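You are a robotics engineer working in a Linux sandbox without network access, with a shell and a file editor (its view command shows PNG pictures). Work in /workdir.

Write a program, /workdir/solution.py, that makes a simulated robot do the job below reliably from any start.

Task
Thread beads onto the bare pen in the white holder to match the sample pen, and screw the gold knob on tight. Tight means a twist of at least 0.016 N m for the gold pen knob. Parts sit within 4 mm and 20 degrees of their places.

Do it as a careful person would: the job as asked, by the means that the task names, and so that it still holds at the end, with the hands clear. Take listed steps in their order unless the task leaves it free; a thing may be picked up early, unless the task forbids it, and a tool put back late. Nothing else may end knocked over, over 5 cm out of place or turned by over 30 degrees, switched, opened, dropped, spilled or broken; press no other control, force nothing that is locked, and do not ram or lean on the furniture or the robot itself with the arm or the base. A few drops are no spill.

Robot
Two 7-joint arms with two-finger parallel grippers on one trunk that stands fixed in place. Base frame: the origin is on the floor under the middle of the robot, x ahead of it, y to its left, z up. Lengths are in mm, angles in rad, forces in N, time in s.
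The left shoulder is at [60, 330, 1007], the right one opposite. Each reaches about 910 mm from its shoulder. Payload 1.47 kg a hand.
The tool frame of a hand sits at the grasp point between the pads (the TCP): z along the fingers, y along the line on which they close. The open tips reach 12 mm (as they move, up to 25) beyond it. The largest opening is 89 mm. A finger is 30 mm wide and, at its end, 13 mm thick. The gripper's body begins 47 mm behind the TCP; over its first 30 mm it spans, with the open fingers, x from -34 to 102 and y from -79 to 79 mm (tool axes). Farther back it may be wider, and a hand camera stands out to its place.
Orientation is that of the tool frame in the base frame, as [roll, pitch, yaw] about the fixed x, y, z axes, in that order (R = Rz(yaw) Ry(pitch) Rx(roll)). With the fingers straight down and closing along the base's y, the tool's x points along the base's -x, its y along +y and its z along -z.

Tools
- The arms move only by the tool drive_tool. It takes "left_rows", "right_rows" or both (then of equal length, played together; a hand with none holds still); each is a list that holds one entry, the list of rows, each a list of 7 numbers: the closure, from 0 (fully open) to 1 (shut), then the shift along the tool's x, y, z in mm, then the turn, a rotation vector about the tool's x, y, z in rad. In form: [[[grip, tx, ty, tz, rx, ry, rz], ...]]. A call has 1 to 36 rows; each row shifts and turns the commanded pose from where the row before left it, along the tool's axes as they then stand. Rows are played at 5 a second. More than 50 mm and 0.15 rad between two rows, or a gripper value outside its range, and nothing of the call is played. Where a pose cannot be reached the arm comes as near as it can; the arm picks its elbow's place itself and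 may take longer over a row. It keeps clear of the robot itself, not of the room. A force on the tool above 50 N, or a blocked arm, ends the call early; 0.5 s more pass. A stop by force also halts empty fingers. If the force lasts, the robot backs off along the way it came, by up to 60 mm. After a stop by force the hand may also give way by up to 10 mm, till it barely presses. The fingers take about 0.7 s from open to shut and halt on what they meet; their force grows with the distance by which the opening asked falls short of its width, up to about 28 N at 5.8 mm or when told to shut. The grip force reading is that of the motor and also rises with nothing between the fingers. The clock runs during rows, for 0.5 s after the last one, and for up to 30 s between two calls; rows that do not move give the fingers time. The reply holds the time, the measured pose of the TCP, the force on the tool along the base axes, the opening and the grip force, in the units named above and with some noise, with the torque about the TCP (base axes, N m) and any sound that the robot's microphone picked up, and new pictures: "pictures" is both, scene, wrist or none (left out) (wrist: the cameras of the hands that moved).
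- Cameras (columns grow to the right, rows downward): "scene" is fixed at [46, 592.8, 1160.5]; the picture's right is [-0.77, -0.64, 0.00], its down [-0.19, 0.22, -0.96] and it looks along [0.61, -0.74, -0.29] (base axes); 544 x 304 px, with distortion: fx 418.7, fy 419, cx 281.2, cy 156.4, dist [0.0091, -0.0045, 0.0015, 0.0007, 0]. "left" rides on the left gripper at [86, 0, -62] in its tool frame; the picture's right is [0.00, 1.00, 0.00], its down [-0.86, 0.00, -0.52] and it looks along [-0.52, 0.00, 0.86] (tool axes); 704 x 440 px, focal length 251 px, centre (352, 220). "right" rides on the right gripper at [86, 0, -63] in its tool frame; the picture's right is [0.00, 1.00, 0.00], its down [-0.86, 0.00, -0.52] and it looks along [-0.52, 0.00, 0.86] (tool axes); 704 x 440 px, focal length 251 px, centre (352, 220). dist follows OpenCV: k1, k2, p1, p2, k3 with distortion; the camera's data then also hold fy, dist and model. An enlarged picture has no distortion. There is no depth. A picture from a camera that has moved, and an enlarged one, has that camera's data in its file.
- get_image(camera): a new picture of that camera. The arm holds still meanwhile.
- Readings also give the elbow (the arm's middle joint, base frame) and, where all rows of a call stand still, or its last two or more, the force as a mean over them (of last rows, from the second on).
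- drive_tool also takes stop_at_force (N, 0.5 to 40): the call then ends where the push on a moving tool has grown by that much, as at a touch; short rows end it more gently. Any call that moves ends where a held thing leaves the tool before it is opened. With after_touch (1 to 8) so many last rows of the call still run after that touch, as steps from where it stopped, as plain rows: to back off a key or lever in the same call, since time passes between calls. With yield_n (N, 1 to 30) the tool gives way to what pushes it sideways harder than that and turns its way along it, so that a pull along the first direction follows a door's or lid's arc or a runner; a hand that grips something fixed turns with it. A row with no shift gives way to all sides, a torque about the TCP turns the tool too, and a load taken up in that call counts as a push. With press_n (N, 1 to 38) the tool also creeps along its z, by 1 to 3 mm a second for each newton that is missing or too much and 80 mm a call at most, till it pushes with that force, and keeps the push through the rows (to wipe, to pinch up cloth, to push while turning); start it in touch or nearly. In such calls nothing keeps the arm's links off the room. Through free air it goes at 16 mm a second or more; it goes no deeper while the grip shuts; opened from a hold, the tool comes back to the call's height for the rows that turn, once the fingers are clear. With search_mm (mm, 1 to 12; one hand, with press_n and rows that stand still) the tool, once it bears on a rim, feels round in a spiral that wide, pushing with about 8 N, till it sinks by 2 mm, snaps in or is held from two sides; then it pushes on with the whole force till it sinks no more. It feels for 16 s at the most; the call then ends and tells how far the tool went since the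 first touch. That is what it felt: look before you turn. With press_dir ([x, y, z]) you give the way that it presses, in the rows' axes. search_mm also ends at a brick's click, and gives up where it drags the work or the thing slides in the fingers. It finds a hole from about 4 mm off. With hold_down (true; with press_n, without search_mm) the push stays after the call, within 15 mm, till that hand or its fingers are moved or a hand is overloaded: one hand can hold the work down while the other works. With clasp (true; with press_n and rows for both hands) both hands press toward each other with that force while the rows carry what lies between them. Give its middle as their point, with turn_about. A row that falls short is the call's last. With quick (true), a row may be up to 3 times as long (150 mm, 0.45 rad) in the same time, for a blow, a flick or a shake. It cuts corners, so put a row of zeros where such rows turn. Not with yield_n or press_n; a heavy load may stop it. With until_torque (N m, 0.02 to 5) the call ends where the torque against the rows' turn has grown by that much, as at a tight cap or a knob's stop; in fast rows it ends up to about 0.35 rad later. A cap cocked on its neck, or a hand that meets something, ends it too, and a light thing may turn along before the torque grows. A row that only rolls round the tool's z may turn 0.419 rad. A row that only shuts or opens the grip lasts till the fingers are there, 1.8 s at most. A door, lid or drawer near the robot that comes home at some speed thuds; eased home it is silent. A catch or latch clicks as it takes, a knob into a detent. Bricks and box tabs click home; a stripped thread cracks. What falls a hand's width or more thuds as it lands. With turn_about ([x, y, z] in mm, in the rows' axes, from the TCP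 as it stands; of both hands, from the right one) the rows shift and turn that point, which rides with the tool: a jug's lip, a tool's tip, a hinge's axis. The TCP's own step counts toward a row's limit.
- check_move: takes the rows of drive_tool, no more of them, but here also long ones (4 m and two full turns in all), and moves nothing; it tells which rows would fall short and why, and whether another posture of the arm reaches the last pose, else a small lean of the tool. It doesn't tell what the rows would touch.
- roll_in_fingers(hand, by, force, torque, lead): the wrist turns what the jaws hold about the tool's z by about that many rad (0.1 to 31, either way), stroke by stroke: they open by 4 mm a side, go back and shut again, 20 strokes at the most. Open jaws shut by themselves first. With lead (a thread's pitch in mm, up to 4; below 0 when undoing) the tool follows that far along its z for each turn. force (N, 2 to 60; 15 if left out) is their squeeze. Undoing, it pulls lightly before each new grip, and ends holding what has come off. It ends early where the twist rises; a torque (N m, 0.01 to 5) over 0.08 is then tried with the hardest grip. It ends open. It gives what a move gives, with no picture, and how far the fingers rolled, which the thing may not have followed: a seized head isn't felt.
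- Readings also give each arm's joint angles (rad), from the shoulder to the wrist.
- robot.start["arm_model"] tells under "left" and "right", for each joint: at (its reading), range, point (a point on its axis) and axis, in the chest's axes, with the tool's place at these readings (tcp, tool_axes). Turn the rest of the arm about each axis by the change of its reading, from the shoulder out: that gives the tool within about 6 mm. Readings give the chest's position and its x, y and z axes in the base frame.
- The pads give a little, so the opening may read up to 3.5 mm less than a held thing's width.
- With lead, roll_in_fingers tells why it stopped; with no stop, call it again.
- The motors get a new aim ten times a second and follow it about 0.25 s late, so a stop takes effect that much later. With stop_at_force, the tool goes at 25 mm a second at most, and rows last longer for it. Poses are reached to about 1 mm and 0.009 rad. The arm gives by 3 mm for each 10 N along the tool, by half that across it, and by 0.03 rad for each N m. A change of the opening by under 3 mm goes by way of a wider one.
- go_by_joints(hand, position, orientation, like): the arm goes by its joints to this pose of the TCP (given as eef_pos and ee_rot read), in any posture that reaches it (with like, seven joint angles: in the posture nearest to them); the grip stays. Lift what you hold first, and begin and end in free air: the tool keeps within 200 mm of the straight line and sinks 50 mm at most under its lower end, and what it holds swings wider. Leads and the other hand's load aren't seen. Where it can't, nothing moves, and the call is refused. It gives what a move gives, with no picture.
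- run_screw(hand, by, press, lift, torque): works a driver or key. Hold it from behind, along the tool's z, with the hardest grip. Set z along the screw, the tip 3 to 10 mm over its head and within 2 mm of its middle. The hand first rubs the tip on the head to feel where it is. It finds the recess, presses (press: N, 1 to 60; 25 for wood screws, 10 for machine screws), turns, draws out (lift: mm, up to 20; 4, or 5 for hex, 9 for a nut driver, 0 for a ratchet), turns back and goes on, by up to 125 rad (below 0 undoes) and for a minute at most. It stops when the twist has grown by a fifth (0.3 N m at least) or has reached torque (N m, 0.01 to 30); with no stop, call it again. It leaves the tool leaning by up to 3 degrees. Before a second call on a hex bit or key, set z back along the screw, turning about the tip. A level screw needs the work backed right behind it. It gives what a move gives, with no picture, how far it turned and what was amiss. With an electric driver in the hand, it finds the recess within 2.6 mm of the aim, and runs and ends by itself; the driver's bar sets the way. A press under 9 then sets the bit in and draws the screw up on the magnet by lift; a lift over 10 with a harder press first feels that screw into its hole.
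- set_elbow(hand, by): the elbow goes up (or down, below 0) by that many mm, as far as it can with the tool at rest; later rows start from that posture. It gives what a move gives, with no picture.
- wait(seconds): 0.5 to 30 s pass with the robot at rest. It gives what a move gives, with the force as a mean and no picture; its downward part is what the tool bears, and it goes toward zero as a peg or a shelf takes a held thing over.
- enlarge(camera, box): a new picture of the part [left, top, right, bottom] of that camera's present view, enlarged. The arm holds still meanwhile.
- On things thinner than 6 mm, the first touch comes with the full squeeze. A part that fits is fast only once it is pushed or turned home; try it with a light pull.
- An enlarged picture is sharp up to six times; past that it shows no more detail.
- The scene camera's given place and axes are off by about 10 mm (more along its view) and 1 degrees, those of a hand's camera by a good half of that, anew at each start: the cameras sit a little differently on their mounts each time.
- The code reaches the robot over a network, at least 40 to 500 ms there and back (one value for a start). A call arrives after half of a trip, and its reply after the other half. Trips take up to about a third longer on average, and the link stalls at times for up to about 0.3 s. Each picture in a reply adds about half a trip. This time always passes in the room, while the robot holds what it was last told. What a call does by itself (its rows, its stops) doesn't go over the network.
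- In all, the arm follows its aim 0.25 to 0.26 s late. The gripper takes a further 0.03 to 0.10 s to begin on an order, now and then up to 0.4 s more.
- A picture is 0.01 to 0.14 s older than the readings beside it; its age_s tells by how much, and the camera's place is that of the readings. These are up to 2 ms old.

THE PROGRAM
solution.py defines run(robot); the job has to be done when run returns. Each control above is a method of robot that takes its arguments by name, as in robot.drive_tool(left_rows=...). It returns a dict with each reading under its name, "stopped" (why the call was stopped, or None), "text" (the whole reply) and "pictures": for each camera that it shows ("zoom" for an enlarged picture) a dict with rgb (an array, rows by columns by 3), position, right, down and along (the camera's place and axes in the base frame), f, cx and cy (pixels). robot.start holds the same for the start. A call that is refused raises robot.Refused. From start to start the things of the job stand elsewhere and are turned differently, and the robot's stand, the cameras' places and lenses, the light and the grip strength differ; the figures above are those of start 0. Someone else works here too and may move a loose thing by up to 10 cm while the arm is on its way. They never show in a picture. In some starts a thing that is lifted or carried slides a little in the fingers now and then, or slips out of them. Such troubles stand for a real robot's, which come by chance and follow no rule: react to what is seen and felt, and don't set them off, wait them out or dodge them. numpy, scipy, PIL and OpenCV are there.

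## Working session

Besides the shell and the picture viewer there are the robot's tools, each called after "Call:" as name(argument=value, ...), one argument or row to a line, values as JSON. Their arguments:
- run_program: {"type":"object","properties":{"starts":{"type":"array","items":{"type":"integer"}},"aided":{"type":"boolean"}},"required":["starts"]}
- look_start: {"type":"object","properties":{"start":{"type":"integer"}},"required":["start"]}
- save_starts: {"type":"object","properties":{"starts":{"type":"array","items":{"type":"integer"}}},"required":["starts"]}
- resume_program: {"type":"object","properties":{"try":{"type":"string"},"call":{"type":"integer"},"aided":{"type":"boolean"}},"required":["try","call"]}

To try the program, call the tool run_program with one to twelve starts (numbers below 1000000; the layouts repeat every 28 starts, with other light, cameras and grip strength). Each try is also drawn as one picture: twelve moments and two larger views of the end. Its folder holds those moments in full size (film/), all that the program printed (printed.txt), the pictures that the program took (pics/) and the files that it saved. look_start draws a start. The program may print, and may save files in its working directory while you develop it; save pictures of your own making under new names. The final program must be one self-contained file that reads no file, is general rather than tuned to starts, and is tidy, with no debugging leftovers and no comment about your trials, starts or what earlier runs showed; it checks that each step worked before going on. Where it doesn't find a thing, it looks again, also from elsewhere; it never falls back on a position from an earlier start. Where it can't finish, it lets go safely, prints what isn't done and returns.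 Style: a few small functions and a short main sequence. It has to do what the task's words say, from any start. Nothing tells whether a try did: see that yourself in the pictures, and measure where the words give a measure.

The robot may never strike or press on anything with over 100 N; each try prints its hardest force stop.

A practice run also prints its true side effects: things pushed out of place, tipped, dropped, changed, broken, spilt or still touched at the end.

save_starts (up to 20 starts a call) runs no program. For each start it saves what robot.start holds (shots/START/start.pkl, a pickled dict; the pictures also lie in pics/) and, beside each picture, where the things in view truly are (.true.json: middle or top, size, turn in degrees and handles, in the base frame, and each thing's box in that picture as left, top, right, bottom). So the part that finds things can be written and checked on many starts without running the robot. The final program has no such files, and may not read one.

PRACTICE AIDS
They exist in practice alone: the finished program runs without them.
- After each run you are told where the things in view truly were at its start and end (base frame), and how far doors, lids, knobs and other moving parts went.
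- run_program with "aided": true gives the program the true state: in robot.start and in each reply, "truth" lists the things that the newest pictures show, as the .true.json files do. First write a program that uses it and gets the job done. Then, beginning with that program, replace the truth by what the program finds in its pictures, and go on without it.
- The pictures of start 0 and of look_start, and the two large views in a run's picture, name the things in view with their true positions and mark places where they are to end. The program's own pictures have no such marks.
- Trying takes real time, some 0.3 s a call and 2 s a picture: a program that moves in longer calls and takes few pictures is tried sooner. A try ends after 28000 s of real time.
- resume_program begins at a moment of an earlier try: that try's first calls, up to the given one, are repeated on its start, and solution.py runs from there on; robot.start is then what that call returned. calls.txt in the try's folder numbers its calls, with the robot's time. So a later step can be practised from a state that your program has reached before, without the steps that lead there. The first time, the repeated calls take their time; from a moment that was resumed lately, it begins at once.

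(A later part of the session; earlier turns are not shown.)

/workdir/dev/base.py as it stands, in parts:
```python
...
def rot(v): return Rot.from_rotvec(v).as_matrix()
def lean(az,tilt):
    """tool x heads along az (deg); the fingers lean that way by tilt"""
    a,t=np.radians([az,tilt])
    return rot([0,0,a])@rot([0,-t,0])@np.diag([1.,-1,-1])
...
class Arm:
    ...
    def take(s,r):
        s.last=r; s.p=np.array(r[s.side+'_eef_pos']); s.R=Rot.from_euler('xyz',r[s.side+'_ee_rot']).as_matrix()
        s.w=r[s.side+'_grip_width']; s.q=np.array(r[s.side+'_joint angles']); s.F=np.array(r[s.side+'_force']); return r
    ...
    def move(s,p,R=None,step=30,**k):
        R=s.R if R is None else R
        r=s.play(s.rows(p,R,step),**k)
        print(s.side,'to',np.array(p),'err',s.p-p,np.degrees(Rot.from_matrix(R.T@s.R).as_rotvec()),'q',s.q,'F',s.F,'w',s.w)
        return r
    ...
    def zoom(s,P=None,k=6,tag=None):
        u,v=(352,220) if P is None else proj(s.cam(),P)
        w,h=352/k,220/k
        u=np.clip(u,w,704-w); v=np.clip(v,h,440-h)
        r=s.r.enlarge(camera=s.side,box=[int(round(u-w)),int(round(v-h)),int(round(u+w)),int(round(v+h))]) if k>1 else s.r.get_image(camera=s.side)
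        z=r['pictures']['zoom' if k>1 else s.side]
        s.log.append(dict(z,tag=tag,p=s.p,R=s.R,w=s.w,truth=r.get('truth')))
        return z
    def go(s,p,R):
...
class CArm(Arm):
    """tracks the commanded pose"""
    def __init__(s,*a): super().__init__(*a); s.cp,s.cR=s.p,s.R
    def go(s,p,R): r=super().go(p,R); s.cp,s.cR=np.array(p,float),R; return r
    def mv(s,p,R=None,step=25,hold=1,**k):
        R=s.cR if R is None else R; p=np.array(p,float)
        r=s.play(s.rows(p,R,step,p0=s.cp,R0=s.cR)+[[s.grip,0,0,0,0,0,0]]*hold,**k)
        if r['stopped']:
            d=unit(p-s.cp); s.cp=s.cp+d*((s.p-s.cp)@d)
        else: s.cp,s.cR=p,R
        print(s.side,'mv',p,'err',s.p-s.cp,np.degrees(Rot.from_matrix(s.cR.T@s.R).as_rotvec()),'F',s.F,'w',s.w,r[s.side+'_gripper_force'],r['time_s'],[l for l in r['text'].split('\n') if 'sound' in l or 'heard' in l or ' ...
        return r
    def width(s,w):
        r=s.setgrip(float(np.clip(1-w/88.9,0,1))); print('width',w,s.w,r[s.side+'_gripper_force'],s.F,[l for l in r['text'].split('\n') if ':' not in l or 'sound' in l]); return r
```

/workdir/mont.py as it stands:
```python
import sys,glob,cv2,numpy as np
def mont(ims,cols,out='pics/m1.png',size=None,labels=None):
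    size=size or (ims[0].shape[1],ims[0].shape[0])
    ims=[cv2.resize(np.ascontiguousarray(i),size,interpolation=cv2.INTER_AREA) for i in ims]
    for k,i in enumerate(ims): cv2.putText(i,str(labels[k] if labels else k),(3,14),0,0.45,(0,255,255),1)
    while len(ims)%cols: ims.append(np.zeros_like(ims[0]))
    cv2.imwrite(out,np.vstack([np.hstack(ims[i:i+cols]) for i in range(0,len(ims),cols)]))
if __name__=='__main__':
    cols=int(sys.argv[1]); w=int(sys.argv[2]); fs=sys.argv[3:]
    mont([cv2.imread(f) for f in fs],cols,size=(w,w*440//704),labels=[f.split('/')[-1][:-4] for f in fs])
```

View /workdir/pics/m1.png

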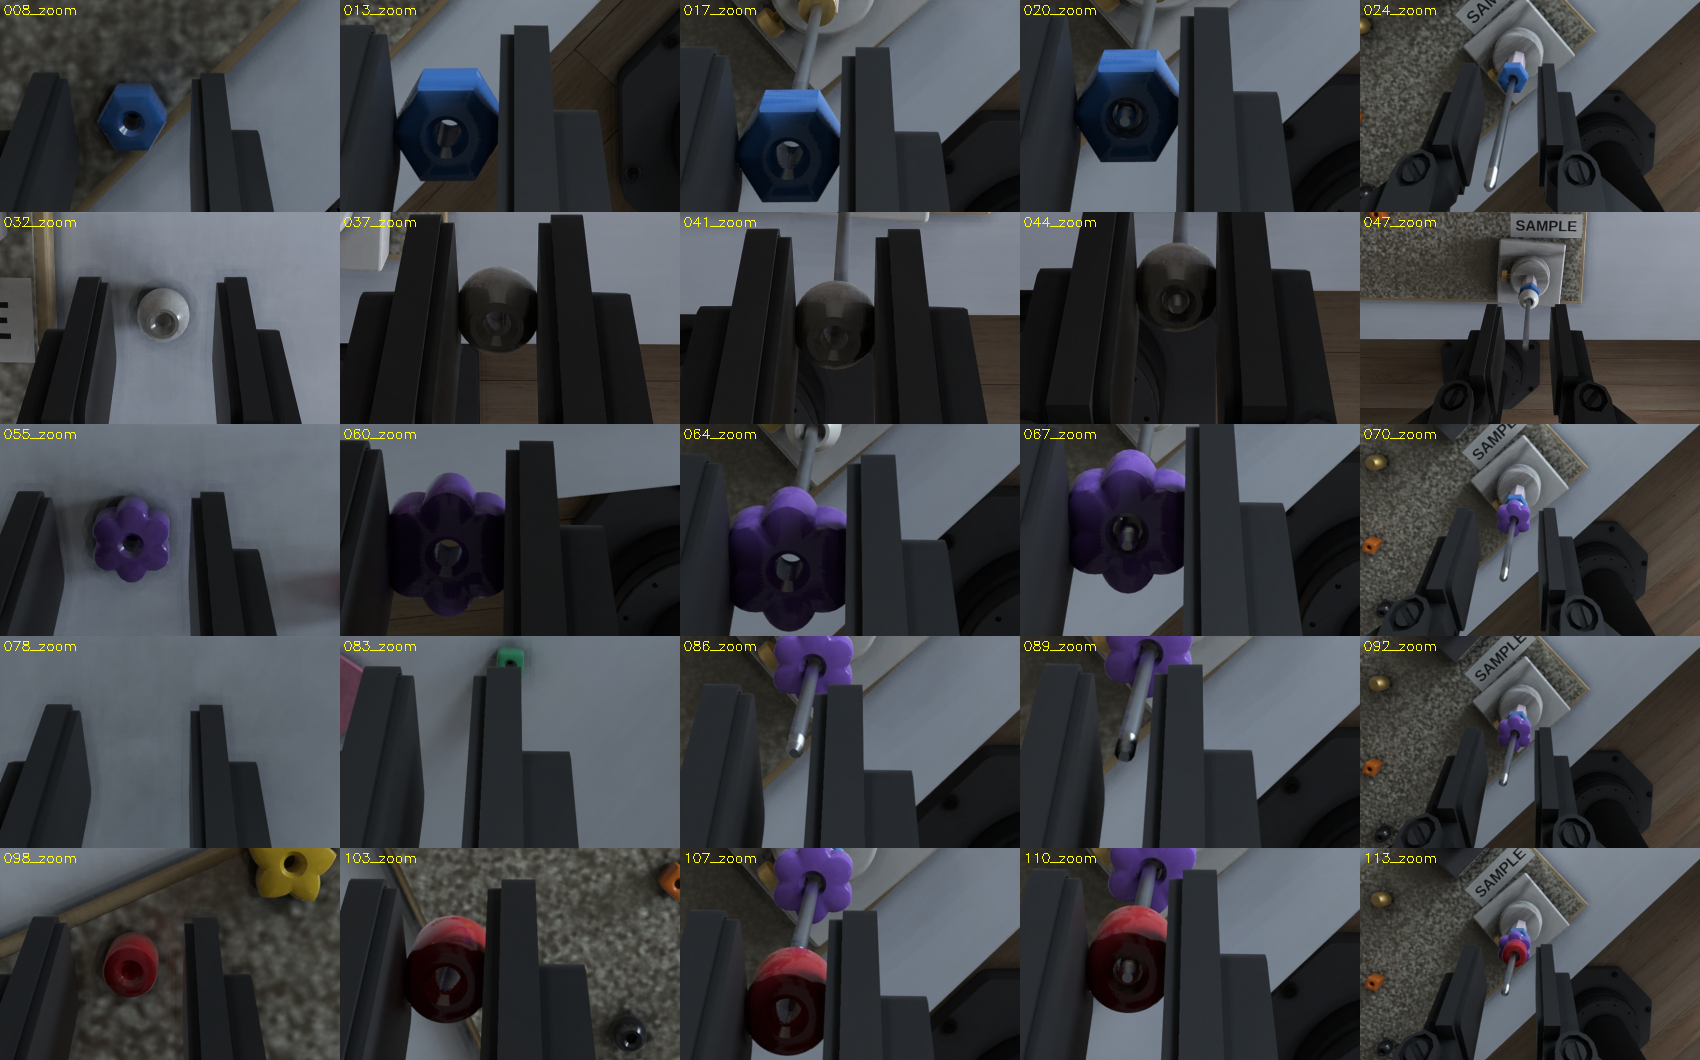

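```bash
cd /workdir; python3 - <<'E'
s=open('dev/base.py').read()
s=s.replace("""        else: s.cp,s.cR=p,R
""","""        else: s.cp,s.cR=p,R
        s.cp=s.p+np.clip(s.cp-s.p,-.7,.7); s.cR=s.R@rot(np.clip(Rot.from_matrix(s.R.T@s.cR).as_rotvec(),-.0045,.0045))
""").replace("'err',s.p-s.cp,np.degrees(Rot.from_matrix(s.cR.T@s.R)","'err',s.p-p,np.degrees(Rot.from_matrix(R.T@s.R)").replace("s.cp,s.cR=np.array(p,float),R; return r","s.cp,s.cR=s.p,s.R; return r")
open('dev/base.py','w').write(s)
E
cat > dev/e6.py <<'E'
def run(robot):
    T={t['name']:t for t in robot.start['truth']}
    A={'left':CArm(robot,'left'),'right':CArm(robot,'right')}
    park=lambda a: a.go([380,480 if a.side=='left' else -480,1080],lean(0,10))
    park(A['right']); park(A['left'])
    def look(a):
        r=robot.get_image(camera=a.side); T.update({t['name']:t for t in r['truth']})
    def pick(a,name,az,t,wd,sink=1.2):
        R=lean(az,t); th=np.radians(t); corner=np.array([-15,0,25.])
        fwd=np.array([np.cos(np.radians(az)),np.sin(np.radians(az)),0])
        for k in range(2):
            c=np.array(T[name]['centre']); h=T[name]['size'][2]; sup=round(T[name]['foot_top_z'][0])
            off=min(8,(h-2)*(1/np.tan(th)-np.tan(th))/2) if t else 15
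            p=np.r_[c[:2],sup+sink]-fwd*off-R@corner
            if k==0:
                a.go(np.r_[p[:2],990],R); a.grip=1-(wd+12)/88.9; a.mv(p+[0,0,60],step=45); look(a)
        a.mv(p+[0,0,8]); a.mv(p,step=2,stop_at_force=2)
        a.width(wd-4); b=a.R.T@(np.r_[c[:2],sup+h/2]-a.p); b[1]=0; print('in hand',b)
        a.mv(np.r_[p[:2],985],step=45)
        return b,h
    for name,side,az,t,wd,az2,dep in [('blue hexagon bead','left',-17,25,16,-45,8),('white round bead','right',0,20,14,0,8),('purple flower bead','left',-7,22,19,-45,8),('green cube bead','left',-54,25,13,-45,8),('red barrel bead','left',-25,25,14,-45,8),('yellow star bead','left',-30,25,21,-45,8),('pink round bead','left',-20,25,16,-45,2)]:
        a=A[side]; b,h=pick(a,name,az,t,wd); R=lean(az2,t)
        tip=np.array(T['bare pen stand']['centre'])+[0,0,86]
        p=tip-R@b
        a.mv(np.r_[p[:2],985],R,step=45)
        a.mv(p+[0,0,h/2+3])
        a.mv(p+[0,0,-dep],step=1.2,stop_at_force=2)
        a.width(wd+10)
        r=a.mv(np.r_[p[:2],1000]); 
        if name[:4] in('blue','whit','pink'): park(a)
    a=A['right']
    a.go([520,-300,990],lean(50,80)); look(a); print(T); tip=np.array(T['bare pen stand']['centre'])+[0,0,86]
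    a.zoom(tip-[0,0,10],6); a.zoom(tip-[0,0,80],2)
    b,h=pick(a,'gold pen knob',90,0,16,sink=3)
    a.zoom(a.p+a.R@b,6)
    R=lean(60,0); p=tip-R@b
    a.mv(np.r_[p[:2],985],R,step=45)
    a.mv(p+[0,0,h/2+3]); a.mv(p+[0,0,h/2+3])
    L=A['left']; L.go([560,-20,960],lean(-70,90)); L.zoom(tip,6)
    pickle.dump([a.log for a in A.values()],open('log.pkl','wb'))
E
cat dev/base.py dev/e6.py > solution.py
```

```text
(no output)
```

Call:
run_program(
  starts=[1],
  aided=true,
)

```text
start 1: the program crashed; ended at 159 s after 94 calls; force stops 0; side effects: none; picture: runs/013_start1/film.png
truly, at the start (base frame, mm): bare pen stand middle [613.0, -194.0, 844.0], turned -5.0 degrees; blue hexagon bead middle [587.0, -37.0, 763.0], turned -47.0 degrees; white round bead middle [664.0, -289.0, 756.0], turned 151.0 degrees; purple flower bead middle [616.0, 218.0, 754.0], turned -97.0 degrees; green cube bead middle [740.0, 194.0, 756.0], turned -54.0 degrees; red barrel bead middle [758.0, 32.0, 764.0], turned 159.0 degrees; yellow star bead middle [765.0, -18.0, 762.0], turned -12.0 degrees; pink round bead middle [591.0, 155.0, 757.0], turned -128.0 degrees; gold pen knob middle [732.0, -104.0, 766.0], turned 120.0 degrees; black round bead middle [617.0, 22.0, 765.0], turned -68.0 degrees; orange cube bead middle [677.0, -29.0, 764.0], turned 24.0 degrees; cream bead board middle [674.0, -82.0, 754.0], turned -91.0 degrees; finished sample pen middle [724.0, -213.0, 849.0], turned -91.0 degrees
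truly, at the end (base frame, mm): bare pen stand middle [613.0, -194.0, 844.0], turned -5.0 degrees; blue hexagon bead middle [613.0, -193.0, 847.0], turned -78.0 degrees; white round bead middle [714.0, -370.0, 756.0], turned 153.0 degrees; purple flower bead middle [614.0, -193.0, 857.0], turned -158.0 degrees; green cube bead middle [613.0, -193.0, 868.0], turned -43.0 degrees; red barrel bead middle [613.0, -193.0, 881.0], turned 141.0 degrees; yellow star bead middle [613.0, -195.0, 892.0], turned -29.0 degrees; pink round bead middle [613.0, -194.0, 903.0], turned -150.0 degrees; gold pen knob middle [732.0, -104.0, 766.0], turned 120.0 degrees; finished sample pen middle [724.0, -213.0, 849.0], turned -91.0 degrees; cream bead board middle [674.0, -82.0, 754.0], turned -91.0 degrees; orange cube bead middle [677.0, -29.0, 764.0], turned 24.0 degrees; black round bead middle [617.0, 22.0, 765.0], turned -68.0 degrees
mple pen', 'centre': [724.0, -213.0, 849.0], 'size': [70.0, 70.0, 183.0], 'yaw': -91.0, 'tilt': 0, 'foot_top_z': [758.0, 941.0]}, 'swatch card': {'name': 'swatch card', 'centre': [850.0, 173.0, 751.0], 'size': [127.0, 76.0, 2.0], 'yaw': -86.0, 'tilt': 0, 'foot_top_z': [749.0, 753.0]}, 'purple exercise book': {'name': 'purple exercise book', 'centre': [930.0, -108.0, 760.0], 'size': [165.0, 220.0, 4.0], 'yaw': -85.0, 'tilt': 0, 'foot_top_z': [758.0, 762.0]}, 'plastic sticker wallet': {'name': 'plastic sticker wallet', 'centre': [953.0, -76.0, 764.0], 'size': [150.0, 210.0, 4.0], 'yaw': -72.0, 'tilt': 0, 'foot_top_z': [762.0, 766.0]}, 'lower puzzle magazine': {'name': 'lower puzzle magazine', 'centre': [943.0, -131.0, 752.0], 'size': [210.0, 275.0, 4.0], 'yaw': -87.0, 'tilt': 0, 'foot_top_z': [750.0, 754.0]}, 'colourful sticker magazine': {'name': 'colourful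 sticker magazine', 'centre': [951.0, -135.0, 756.0], 'size': [210.0, 285.0, 4.0], 'yaw': -87.0, 'tilt': 0, 'foot_top_z': [754.0, 758.0]}, 'face cloth': {'name': 'face cloth', 'centre': [904.0, 420.0, 753.0], 'corners': [[1050.0, 268.0, 753.0], [1052.0, 570.0, 753.0], [749.0, 578.0, 753.0], [746.0, 276.0, 753.0]], 'top_z': 755.0}}
Traceback (most recent call last):
  File "solution.py", line 106, in run
    b,h=pick(a,'gold pen knob',90,0,16,sink=3)
        ~~~~^^^^^^^^^^^^^^^^^^^^^^^^^^^^^^^^^^
  File "solution.py", line 88, in pick
    a.go(np.r_[p[:2],990],R); a.grip=1-(wd+12)/88.9; a.mv(p+[0,0,60],step=45); look(a)
    ~~~~^^^^^^^^^^^^^^^^^^^^
  File "solution.py", line 61, in go
    def go(s,p,R): r=super().go(p,R); s.cp,s.cR=s.p,s.R; return r
                     ~~~~~~~~~~^^^^^
  File "solution.py", line 55, in go
    r=s.take(s.r.go_by_joints(hand=s.side,position=[float(v) for v in p],orientation=[float(v) for v in Rot.from_matrix(R).as_euler('xyz')],like=[float(v) for v in like]))
             ~~~~~~~~~~~~~~~~^^^^^^^^^^^^^^^^^^^^^^^^^^^^^^^^^^^^^^^^^^^^^^^^^^^^^^^^^^^^^^^^^^^^^^^^^^^^^^^^^^^^^^^^^^^^^^^^^^^^^^^^^^^^^^^^^^^^^^^^^^^^^^^^^^^^^^^^^^^^^
Refused: it found no way there; nothing moved
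```

```bash
cd /workdir; d=$(ls -d runs/*/ | tail -1); tail -3 $d/calls.txt; grep STOP $d/printed.txt; python3 mont.py 2 704 $(ls $d/pics/*zoom.png | grep -v 000_)
```

```text
91 158.6 s get_image
92 158.8 s enlarge
93 159.0 s enlarge
STOP stopped in row 6 (left hand): the force on the tool changed by as much as was asked; the commanded pose now lies on the row's line, as far along as the tool got
STOP stopped in row 8 (left hand): the force on the tool changed by as much as was asked; the commanded pose now lies on the row's line, as far along as the tool got
```

View /workdir/pics/m1.png

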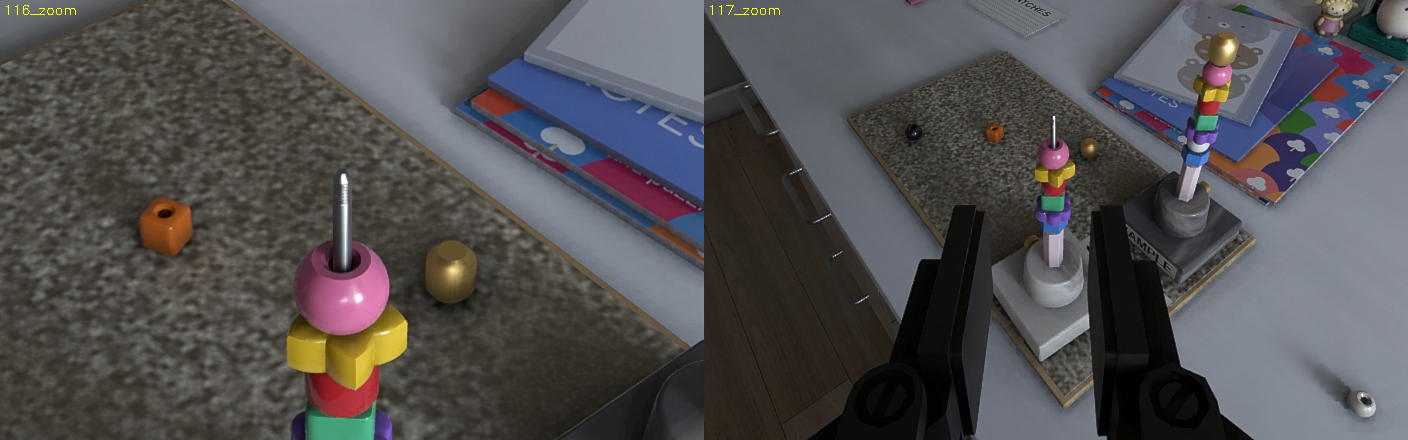

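```bash
cd /workdir && ls && cat dev/base.py && cat dev/e6.py && cat tab.py
```

```text
cal.py
cal2.py
cal3.py
dev
g.py
mont.py
pics
runs
shots
solution.py
start0
tab.py
import numpy as np, cv2, pickle, time
from scipy.spatial.transform import Rotation as Rot
np.set_printoptions(precision=2,suppress=True,linewidth=160)
def unit(v): v=np.asarray(v,float); return v/np.linalg.norm(v,axis=-1,keepdims=True)
def rot(v): return Rot.from_rotvec(v).as_matrix()
def lean(az,tilt):
    """tool x heads along az (deg); the fingers lean that way by tilt"""
    a,t=np.radians([az,tilt])
    return rot([0,0,a])@rot([0,-t,0])@np.diag([1.,-1,-1])
def proj(c,P):
    d=np.array(P,float)-c['position']
    z=d@c['along']
    return np.stack([c['cx']+c['f']*(d@c['right'])/z, c['cy']+c['f']*(d@c['down'])/z],-1)
class Arm:
    def __init__(s,robot,side):
        s.r=robot; s.side=side; s.grip=0.; s.take(robot.start); s.log=[]
    def take(s,r):
        s.last=r; s.p=np.array(r[s.side+'_eef_pos']); s.R=Rot.from_euler('xyz',r[s.side+'_ee_rot']).as_matrix()
        s.w=r[s.side+'_grip_width']; s.q=np.array(r[s.side+'_joint angles']); s.F=np.array(r[s.side+'_force']); return r
    def rows(s,p,R,step=30,turn=0.12,p0=None,R0=None):
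        p0=s.p if p0 is None else p0; R0=s.R if R0 is None else R0
        w=Rot.from_matrix(R0.T@R).as_rotvec(); d=np.array(p)-p0
        n=int(max(np.linalg.norm(d)/step,np.linalg.norm(w)/turn))+1
        return [[s.grip,*((R0@rot(w*i/n)).T@d/n),*(w/n)] for i in range(n)]
    def play(s,rows,**k):
        rows=[[float(v) for v in r] for r in rows]
        for i in range(0,len(rows),36):
            r=s.take(s.r.drive_tool(**{s.side+'_rows':[rows[i:i+36]]},**k))
            if r['stopped']: print('STOP',r['stopped']); break
        return r
    def move(s,p,R=None,step=30,**k):
        R=s.R if R is None else R
        r=s.play(s.rows(p,R,step),**k)
        print(s.side,'to',np.array(p),'err',s.p-p,np.degrees(Rot.from_matrix(R.T@s.R).as_rotvec()),'q',s.q,'F',s.F,'w',s.w)
        return r
    def setgrip(s,g,n=1):
        s.grip=g; return s.play([[g,0,0,0,0,0,0]]*n)
    def cam(s):
        o=s.p+s.R@[86,0,-62]
        return dict(position=o,right=s.R@[0,1,0],down=s.R@unit([-.856,0,-.517]),along=s.R@unit([-.517,0,.856]),f=251.1,cx=352,cy=220)
    def zoom(s,P=None,k=6,tag=None):
        u,v=(352,220) if P is None else proj(s.cam(),P)
        w,h=352/k,220/k
        u=np.clip(u,w,704-w); v=np.clip(v,h,440-h)
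        r=s.r.enlarge(camera=s.side,box=[int(round(u-w)),int(round(v-h)),int(round(u+w)),int(round(v+h))]) if k>1 else s.r.get_image(camera=s.side)
        z=r['pictures']['zoom' if k>1 else s.side]
        s.log.append(dict(z,tag=tag,p=s.p,R=s.R,w=s.w,truth=r.get('truth')))
        return z
    def go(s,p,R):
        sh=np.array([60,330 if s.side=='left' else -330]); sg=-1 if s.side=='left' else 1
        out=np.arctan2(*(np.array(p)[:2]-sh)[::-1]); head=np.arctan2(R[0,1],-R[1,1])*1
        head=np.arctan2(R[1,1],R[0,1])+np.pi/2
        rel=(head-out+np.pi)%(2*np.pi)-np.pi
        like=[sg*out,0.3*sg*-1,0,1.5,0,0.8,-sg*rel]
        r=s.take(s.r.go_by_joints(hand=s.side,position=[float(v) for v in p],orientation=[float(v) for v in Rot.from_matrix(R).as_euler('xyz')],like=[float(v) for v in like]))
        print(s.side,'go',np.array(p),'err',s.p-p,np.degrees(Rot.from_matrix(R.T@s.R).as_rotvec()),'q',s.q,'like',np.array(like),r['time_s'],r[s.side+'_elbow'])
        return r
class CArm(Arm):
    """tracks the commanded pose"""
    def __init__(s,*a): super().__init__(*a); s.cp,s.cR=s.p,s.R
    def go(s,p,R): r=super().go(p,R); s.cp,s.cR=s.p,s.R; return r
    def mv(s,p,R=None,step=25,hold=1,**k):
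        R=s.cR if R is None else R; p=np.array(p,float)
        r=s.play(s.rows(p,R,step,p0=s.cp,R0=s.cR)+[[s.grip,0,0,0,0,0,0]]*hold,**k)
        if r['stopped']:
            d=unit(p-s.cp); s.cp=s.cp+d*((s.p-s.cp)@d)
        else: s.cp,s.cR=p,R
        s.cp=s.p+np.clip(s.cp-s.p,-.7,.7); s.cR=s.R@rot(np.clip(Rot.from_matrix(s.R.T@s.cR).as_rotvec(),-.0045,.0045))
        print(s.side,'mv',p,'err',s.p-p,np.degrees(Rot.from_matrix(R.T@s.R).as_rotvec()),'F',s.F,'w',s.w,r[s.side+'_gripper_force'],r['time_s'],[l for l in r['text'].split('\n') if 'sound' in l or 'heard' in l or 'reach' in l])
        return r
    def width(s,w):
        r=s.setgrip(float(np.clip(1-w/88.9,0,1))); print('width',w,s.w,r[s.side+'_gripper_force'],s.F,[l for l in r['text'].split('\n') if ':' not in l or 'sound' in l]); return r
def run(robot):
    T={t['name']:t for t in robot.start['truth']}
    A={'left':CArm(robot,'left'),'right':CArm(robot,'right')}
    park=lambda a: a.go([380,480 if a.side=='left' else -480,1080],lean(0,10))
    park(A['right']); park(A['left'])
    def look(a):
        r=robot.get_image(camera=a.side); T.update({t['name']:t for t in r['truth']})
    def pick(a,name,az,t,wd,sink=1.2):
        R=lean(az,t); th=np.radians(t); corner=np.array([-15,0,25.])
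        fwd=np.array([np.cos(np.radians(az)),np.sin(np.radians(az)),0])
        for k in range(2):
            c=np.array(T[name]['centre']); h=T[name]['size'][2]; sup=round(T[name]['foot_top_z'][0])
            off=min(8,(h-2)*(1/np.tan(th)-np.tan(th))/2) if t else 15
            p=np.r_[c[:2],sup+sink]-fwd*off-R@corner
            if k==0:
                a.go(np.r_[p[:2],990],R); a.grip=1-(wd+12)/88.9; a.mv(p+[0,0,60],step=45); look(a)
        a.mv(p+[0,0,8]); a.mv(p,step=2,stop_at_force=2)
        a.width(wd-4); b=a.R.T@(np.r_[c[:2],sup+h/2]-a.p); b[1]=0; print('in hand',b)
        a.mv(np.r_[p[:2],985],step=45)
        return b,h
    for name,side,az,t,wd,az2,dep in [('blue hexagon bead','left',-17,25,16,-45,8),('white round bead','right',0,20,14,0,8),('purple flower bead','left',-7,22,19,-45,8),('green cube bead','left',-54,25,13,-45,8),('red barrel bead','left',-25,25,14,-45,8),('yellow star bead','left',-30,25,21,-45,8),('pink round bead','left',-20,25,16,-45,2)]:
        a=A[side]; b,h=pick(a,name,az,t,wd); R=lean(az2,t)
        tip=np.array(T['bare pen stand']['centre'])+[0,0,86]
        p=tip-R@b
        a.mv(np.r_[p[:2],985],R,step=45)
        a.mv(p+[0,0,h/2+3])
        a.mv(p+[0,0,-dep],step=1.2,stop_at_force=2)
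        a.width(wd+10)
        r=a.mv(np.r_[p[:2],1000]); 
        if name[:4] in('blue','whit','pink'): park(a)
    a=A['right']
    a.go([520,-300,990],lean(50,80)); look(a); print(T); tip=np.array(T['bare pen stand']['centre'])+[0,0,86]
    a.zoom(tip-[0,0,10],6); a.zoom(tip-[0,0,80],2)
    b,h=pick(a,'gold pen knob',90,0,16,sink=3)
    a.zoom(a.p+a.R@b,6)
    R=lean(60,0); p=tip-R@b
    a.mv(np.r_[p[:2],985],R,step=45)
    a.mv(p+[0,0,h/2+3]); a.mv(p+[0,0,h/2+3])
    L=A['left']; L.go([560,-20,960],lean(-70,90)); L.zoom(tip,6)
    pickle.dump([a.log for a in A.values()],open('log.pkl','wb'))
import json,glob,pickle,sys,numpy as np
def truth(s):
    T={}
    for f in glob.glob(f'shots/{s}/pics/*.true.json'):
        for t in json.load(open(f))['things']:
            if 'size' in t or t['name'] not in T: T[t['name']]=t
    return T
if __name__=='__main__':
  names=set()
  for s in range(28):
    d=pickle.load(open(f'shots/{s}/start.pkl','rb'))
    T=truth(s); names|=set(T)
    def g(n):
        t=T.get(n)
        return '-' if not t else f"{[int(v) for v in t.get('centre',[0])]} y{t.get('yaw')} t{t.get('tilt')}"
    print(s,'pen',g('bare pen stand'),'| samp',g('finished sample pen'),'| board',g('cream bead board'),'| knob',g('gold pen knob'))
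    print('      tilted:',[(n,t['tilt']) for n,t in T.items() if t.get('tilt')],'nbeads',sum('bead' in n and 'board' not in n for n in T), [t for t in T.values() if 'size' not in t])
  print(names)
  P=np.array([t['centre'] for s in range(28) for n,t in truth(s).items() if n.endswith('bead') or 'knob' in n])
  print(P.min(0),P.max(0))
```

```bash
cd /workdir && cat runs/013_start1/calls.txt | tail -100 | cut -c1-200; cat runs/013_start1/printed.txt | tail -40 | cut -c1-250; cat cal3.py; cat mont.py
```

```text
1 4.7 s go_by_joints
2 7.9 s go_by_joints
3 10.6 s go_by_joints
4 13.0 s drive_tool
5 13.1 s get_image
6 14.6 s drive_tool
7 16.2 s drive_tool
8 17.2 s drive_tool
9 19.0 s drive_tool
10 20.8 s drive_tool
11 21.9 s drive_tool
12 23.6 s drive_tool
13 24.7 s drive_tool
14 25.9 s drive_tool
15 28.1 s go_by_joints
16 31.1 s go_by_joints
17 33.5 s drive_tool
18 33.6 s get_image
19 35.1 s drive_tool
20 36.9 s drive_tool
21 37.9 s drive_tool
22 40.5 s drive_tool
23 42.0 s drive_tool
24 43.0 s drive_tool
25 46.6 s drive_tool
26 47.6 s drive_tool
27 49.0 s drive_tool
28 51.3 s go_by_joints
29 52.9 s go_by_joints
30 54.5 s drive_tool
31 54.6 s get_image
32 56.1 s drive_tool
33 57.9 s drive_tool
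34 59.1 s drive_tool
35 60.9 s drive_tool
36 64.4 s drive_tool
37 66.2 s drive_tool
38 69.8 s drive_tool
39 70.9 s drive_tool
40 72.3 s drive_tool
41 74.3 s go_by_joints
42 75.9 s drive_tool
43 76.0 s get_image
44 77.5 s drive_tool
45 79.3 s drive_tool
46 80.3 s drive_tool
47 82.8 s drive_tool
48 86.4 s drive_tool
49 88.2 s drive_tool
50 92.0 s drive_tool
51 93.0 s drive_tool
52 95.1 s drive_tool
53 96.4 s go_by_joints
54 98.2 s drive_tool
55 98.3 s get_image
56 99.9 s drive_tool
57 101.5 s drive_tool
58 102.5 s drive_tool
59 104.4 s drive_tool
60 107.1 s drive_tool
61 108.1 s drive_tool
62 111.9 s drive_tool
63 113.0 s drive_tool
64 114.4 s drive_tool
65 115.7 s go_by_joints
66 117.3 s drive_tool
67 117.4 s get_image
68 118.8 s drive_tool
69 120.7 s drive_tool
70 121.7 s drive_tool
71 123.6 s drive_tool
72 125.8 s drive_tool
73 126.9 s drive_tool
74 130.4 s drive_tool
75 131.5 s drive_tool
76 132.9 s drive_tool
77 135.7 s go_by_joints
78 138.1 s drive_tool
79 138.2 s get_image
80 139.6 s drive_tool
81 141.4 s drive_tool
82 142.9 s drive_tool
83 144.7 s drive_tool
84 147.3 s drive_tool
85 148.3 s drive_tool
86 150.6 s drive_tool
87 151.6 s drive_tool
88 152.8 s drive_tool
89 155.1 s go_by_joints
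90 158.5 s go_by_joints
91 158.6 s get_image
92 158.8 s enlarge
93 159.0 s enlarge
left mv [ 610.94 -191.94 1000.  ] err [ 1.26 -0.56 -0.6 ] [-0.11 -0.13  0.15] F [-0.2 -0.4  0.1] w 30.5 0.2 132.9 []
left go [586.33 156.7  990.  ] err [ 0.17 -0.7  -0.4 ] [-0.   -0.08  0.2 ] q [ 0.35 -0.01 -0.03  2.14  0.02  0.57 -0.05] like [ 0.32  0.3   0.    1.5   0.    0.8  -0.03] 135.7 [108.2, 315.9, 1299.0]
left mv [586.33 156.7  840.2 ] err [1.27 1.4  1.2 ] [0. 0. 0.] F [ 0.1  0.2 -0.3] w 27.7 0.0 138.1 []
left mv [586.33 156.7  788.2 ] err [0.37 0.9  0.2 ] [-0.05  0.    0.1 ] F [0.2 0.1 0.2] w 27.7 0.1 139.6 []
left mv [586.33 156.7  780.2 ] err [-0.43 -0.    0.5 ] [-0.05  0.    0.1 ] F [ 0.7 -0.4  0.3] w 27.7 0.0 141.4 []
width 12 16.3 10.1 [ 0.3 -0.1  0.3] []
in hand [-4.78  0.   22.7 ]
left mv [586.33 156.7  985.  ] err [ 1.27  1.8  -0.3 ] [-0.05  0.    0.1 ] F [ 0.1  0.3 -0.1] w 16.3 9.6 144.7 []
left mv [ 609.28 -190.28  985.  ] err [ 0.52  0.68 -1.4 ] [ 0.09  0.1  -0.38] F [ 0.5 -0.5 -0.4] w 16.3 9.8 147.3 []
left mv [ 609.28 -190.28  962.59] err [-0.28  1.28  0.41] [ 0.09  0.1  -0.26] F [-1.3  0.5 -0.7] w 16.3 10.0 148.3 []
STOP stopped in row 8 (left hand): the force on the tool changed by as much as was asked; the commanded pose now lies on the row's line, as far along as the tool got
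left mv [ 609.28 -190.28  950.59] err [ 0.32 -1.02  6.81] [ 0.06 -0.02 -0.21] F [-1.1  0.7 -0.5] w 16.3 10.0 150.6 []
width 26 26.2 0.1 [ 0.4  0.4 -0.1] []
left mv [ 609.28 -190.28 1000.  ] err [ 0.82 -0.42  1.3 ] [ 0.09  0.1  -0.26] F [ 1.2  0.6 -0.6] w 26.2 0.0 152.8 []
left go [ 380  480 1080] err [ 0.2 -0.1  0.5] [0.07 0.03 0.11] q [-0.48 -0.56 -0.01  2.27  0.08  1.27 -0.5 ] like [-0.44  0.3   0.    1.5   0.    0.8  -0.44] 155.1 [-36.9, 277.9, 1282.7]
right go [ 520 -300  990] err [-0.2  0.7 -1.3] [ 0.28 -0.13 -0.03] q [ 1.19 -1.2  -1.4   2.66  0.7   0.18 -1.98] like [ 0.07 -0.3   0.    1.5   0.    0.8  -0.81] 158.5 [10.4, -602.2, 1120.0]
{'bare pen stand': {'name': 'bare pen stand', 'centre': [613.0, -194.0, 844.0], 'size': [70.0, 70.0, 172.0], 'yaw': -5.0, 'tilt': 0, 'foot_top_z': [758.0, 930.0]}, 'blue hexagon bead': {'name': 'blue hexagon bead', 'centre': [613.0, -193.0, 847.0], '
Traceback (most recent call last):
  File "solution.py", line 106, in run
    b,h=pick(a,'gold pen knob',90,0,16,sink=3)
        ~~~~^^^^^^^^^^^^^^^^^^^^^^^^^^^^^^^^^^
  File "solution.py", line 88, in pick
    a.go(np.r_[p[:2],990],R); a.grip=1-(wd+12)/88.9; a.mv(p+[0,0,60],step=45); look(a)
    ~~~~^^^^^^^^^^^^^^^^^^^^
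  File "solution.py", line 61, in go
    def go(s,p,R): r=super().go(p,R); s.cp,s.cR=s.p,s.R; return r
                     ~~~~~~~~~~^^^^^
  File "solution.py", line 55, in go
    r=s.take(s.r.go_by_joints(hand=s.side,position=[float(v) for v in p],orientation=[float(v) for v in Rot.from_matrix(R).as_euler('xyz')],like=[float(v) for v in like]))
             ~~~~~~~~~~~~~~~~^^^^^^^^^^^^^^^^^^^^^^^^^^^^^^^^^^^^^^^^^^^^^^^^^^^^^^^^^^^^^^^^^^^^^^^^^^^^^^^^^^^^^^^^^^^^^^^^^^^^^^^^^^^^^^^^^^^^^^^^^^^^^^^^^^^^^^^^^^^^^
Refused: it found no way there; nothing moved
from cal import *
log=pickle.load(open('runs/011_start13/log.pkl','rb'))[0][:-1]
for i in (0,5):
    a,b=[cv2.cvtColor(v['rgb'],cv2.COLOR_RGB2GRAY).astype(np.float32)[:350] for v in log[i:i+2]]
    print('shift',cv2.phaseCorrelate(a,b),log[i]['position'],log[i+1]['position'])
V=[log[i] for i in (1,2,3,4,6,7,8,9,10,11)]
sift=cv2.SIFT_create(1500,contrastThreshold=0.015); F=[]
t=time.time()
for c in V:
    h=H(c,758,(850,400),0.6)
    g=cv2.cvtColor(c['rgb'],cv2.COLOR_RGB2GRAY)
    o=cv2.warpPerspective(g,h,(1000,660),flags=cv2.INTER_CUBIC|cv2.WARP_INVERSE_MAP)
    k,d=sift.detectAndCompute(o,None)
    xy=np.array([p.pt for p in k]); uv=cv2.perspectiveTransform(xy[None],h)[0]
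    F.append((xy,d,np.c_[(uv-[c['cx'],c['cy']])/c['f'],np.ones(len(uv))]))
print(time.time()-t)
I=[];J=[];A=[];B=[]
for i,j in itertools.combinations(range(len(V)),2):
    m=np.array([(a.queryIdx,a.trainIdx) for a,b in cv2.BFMatcher().knnMatch(F[i][1],F[j][1],k=2) if a.distance<.7*b.distance])
    m=m[np.linalg.norm(F[i][0][m[:,0]]-F[j][0][m[:,1]],axis=1)<60]
    m=m[np.random.permutation(len(m))[:60]]
    I+=[i]*len(m);J+=[j]*len(m);A+=list(F[i][2][m[:,0]]);B+=list(F[j][2][m[:,1]])
I,J,A,B=map(np.array,(I,J,A,B)); print(time.time()-t,len(I),flush=True)
R0=Rot.from_matrix([axes(c) for c in V]).as_matrix(); p0=np.array([c['position'] for c in V])
def res(x,pts=False):
    R=R0@rot(x[3:6]/250); p=p0+R0@x[:3]
    if len(x)>7: e=x[7:].reshape(-1,6); R=rot(e[:,3:]/250)@R; p=p+e[:,:3]
    k=np.array([1,1,1+x[6]/250])
    ra=np.einsum('nij,nj->ni',R[I],A*k); rb=np.einsum('nij,nj->ni',R[J],B*k); n=np.cross(ra,rb); d=p[J]-p[I]
    if pts: return p[I]+ra*((np.cross(d,rb)*n).sum(1)/(n*n).sum(1))[:,None]
    ra,rb=unit(ra),unit(rb); return np.r_[350*(np.cross(ra,rb)*d).sum(1)/np.sqrt((np.cross(d,ra)**2+np.cross(d,rb)**2).sum(1)),x[7:]*.15]
def gn(x,scales):
    for s in scales:
        r=res(x); Jm=np.array([(res(x+1e-3*e)-r)/1e-3 for e in np.eye(len(x))]).T; w=1/(1+(r/s)**2)
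        x=x-np.linalg.solve(Jm.T@(Jm*w[:,None]),Jm.T@(w*r))
    P=res(x,1);print(x[:3],np.degrees(x[3:6]/250),x[6]/2.5,np.median(abs(res(x))),np.median(P[abs(P[:,2]-758)<4,2]),flush=True)
    return x
x=gn(np.zeros(7),[5,3,1,.5,.2,.2,.2])
x=gn(np.r_[x,np.zeros(60)],[.3,.2,.2,.2]); print(x[7:].reshape(-1,6))
import sys,glob,cv2,numpy as np
def mont(ims,cols,out='pics/m1.png',size=None,labels=None):
    size=size or (ims[0].shape[1],ims[0].shape[0])
    ims=[cv2.resize(np.ascontiguousarray(i),size,interpolation=cv2.INTER_AREA) for i in ims]
    for k,i in enumerate(ims): cv2.putText(i,str(labels[k] if labels else k),(3,14),0,0.45,(0,255,255),1)
    while len(ims)%cols: ims.append(np.zeros_like(ims[0]))
    cv2.imwrite(out,np.vstack([np.hstack(ims[i:i+cols]) for i in range(0,len(ims),cols)]))
if __name__=='__main__':
    cols=int(sys.argv[1]); w=int(sys.argv[2]); fs=sys.argv[3:]
    mont([cv2.imread(f) for f in fs],cols,size=(w,w*440//704),labels=[f.split('/')[-1][:-4] for f in fs])
```

```bash
cd /workdir && cat > dev/e7.py <<'EOF'
def run(robot):
    a=CArm(robot,'right') if 'right_eef_pos' in robot.start else None
    if a is None:
        robot.start=robot.wait(seconds=0.5); a=CArm(robot,'right')
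    a.grip=1-28/88.9
    c=np.array([732,-104,766.5]); tip=np.array([613,-194,930.])
    a.go([700,-104,960],lean(60,20))
    R=lean(60,0)
    a.mv([732,-104,830],R,step=30)
    r=robot.get_image(camera='right'); print([t for t in r['truth'] if 'knob' in t['name']])
    a.mv([732,-104,800]); a.mv([732,-104,758+4+25],step=2,stop_at_force=2)
    a.width(12); b=a.R.T@(c-a.p); b[1]=0; print(b)
    a.mv([732,-104,830]); a.mv([700,-104,985],lean(60,15))
    p=tip-R@b
    a.mv(np.r_[p[:2],985],R); a.mv(p+[0,0,12]); a.mv(p+[0,0,12])
    r=a.mv(p+[0,0,0],step=.7,stop_at_force=2); print(r['text'])
    r=robot.get_image(camera='right'); print([t for t in r['truth'] if 'knob' in t['name']])
    for k in range(3):
        r=a.take(robot.roll_in_fingers(hand='right',by=12,force=10,torque=0.03,lead=0.5)); print(r['text'])
        r=robot.get_image(camera='right'); print([t for t in r['truth'] if 'knob' in t['name'] or 'bare' in t['name']])
EOF
cat dev/base.py dev/e7.py > solution.py
```

```text
(no output)
```

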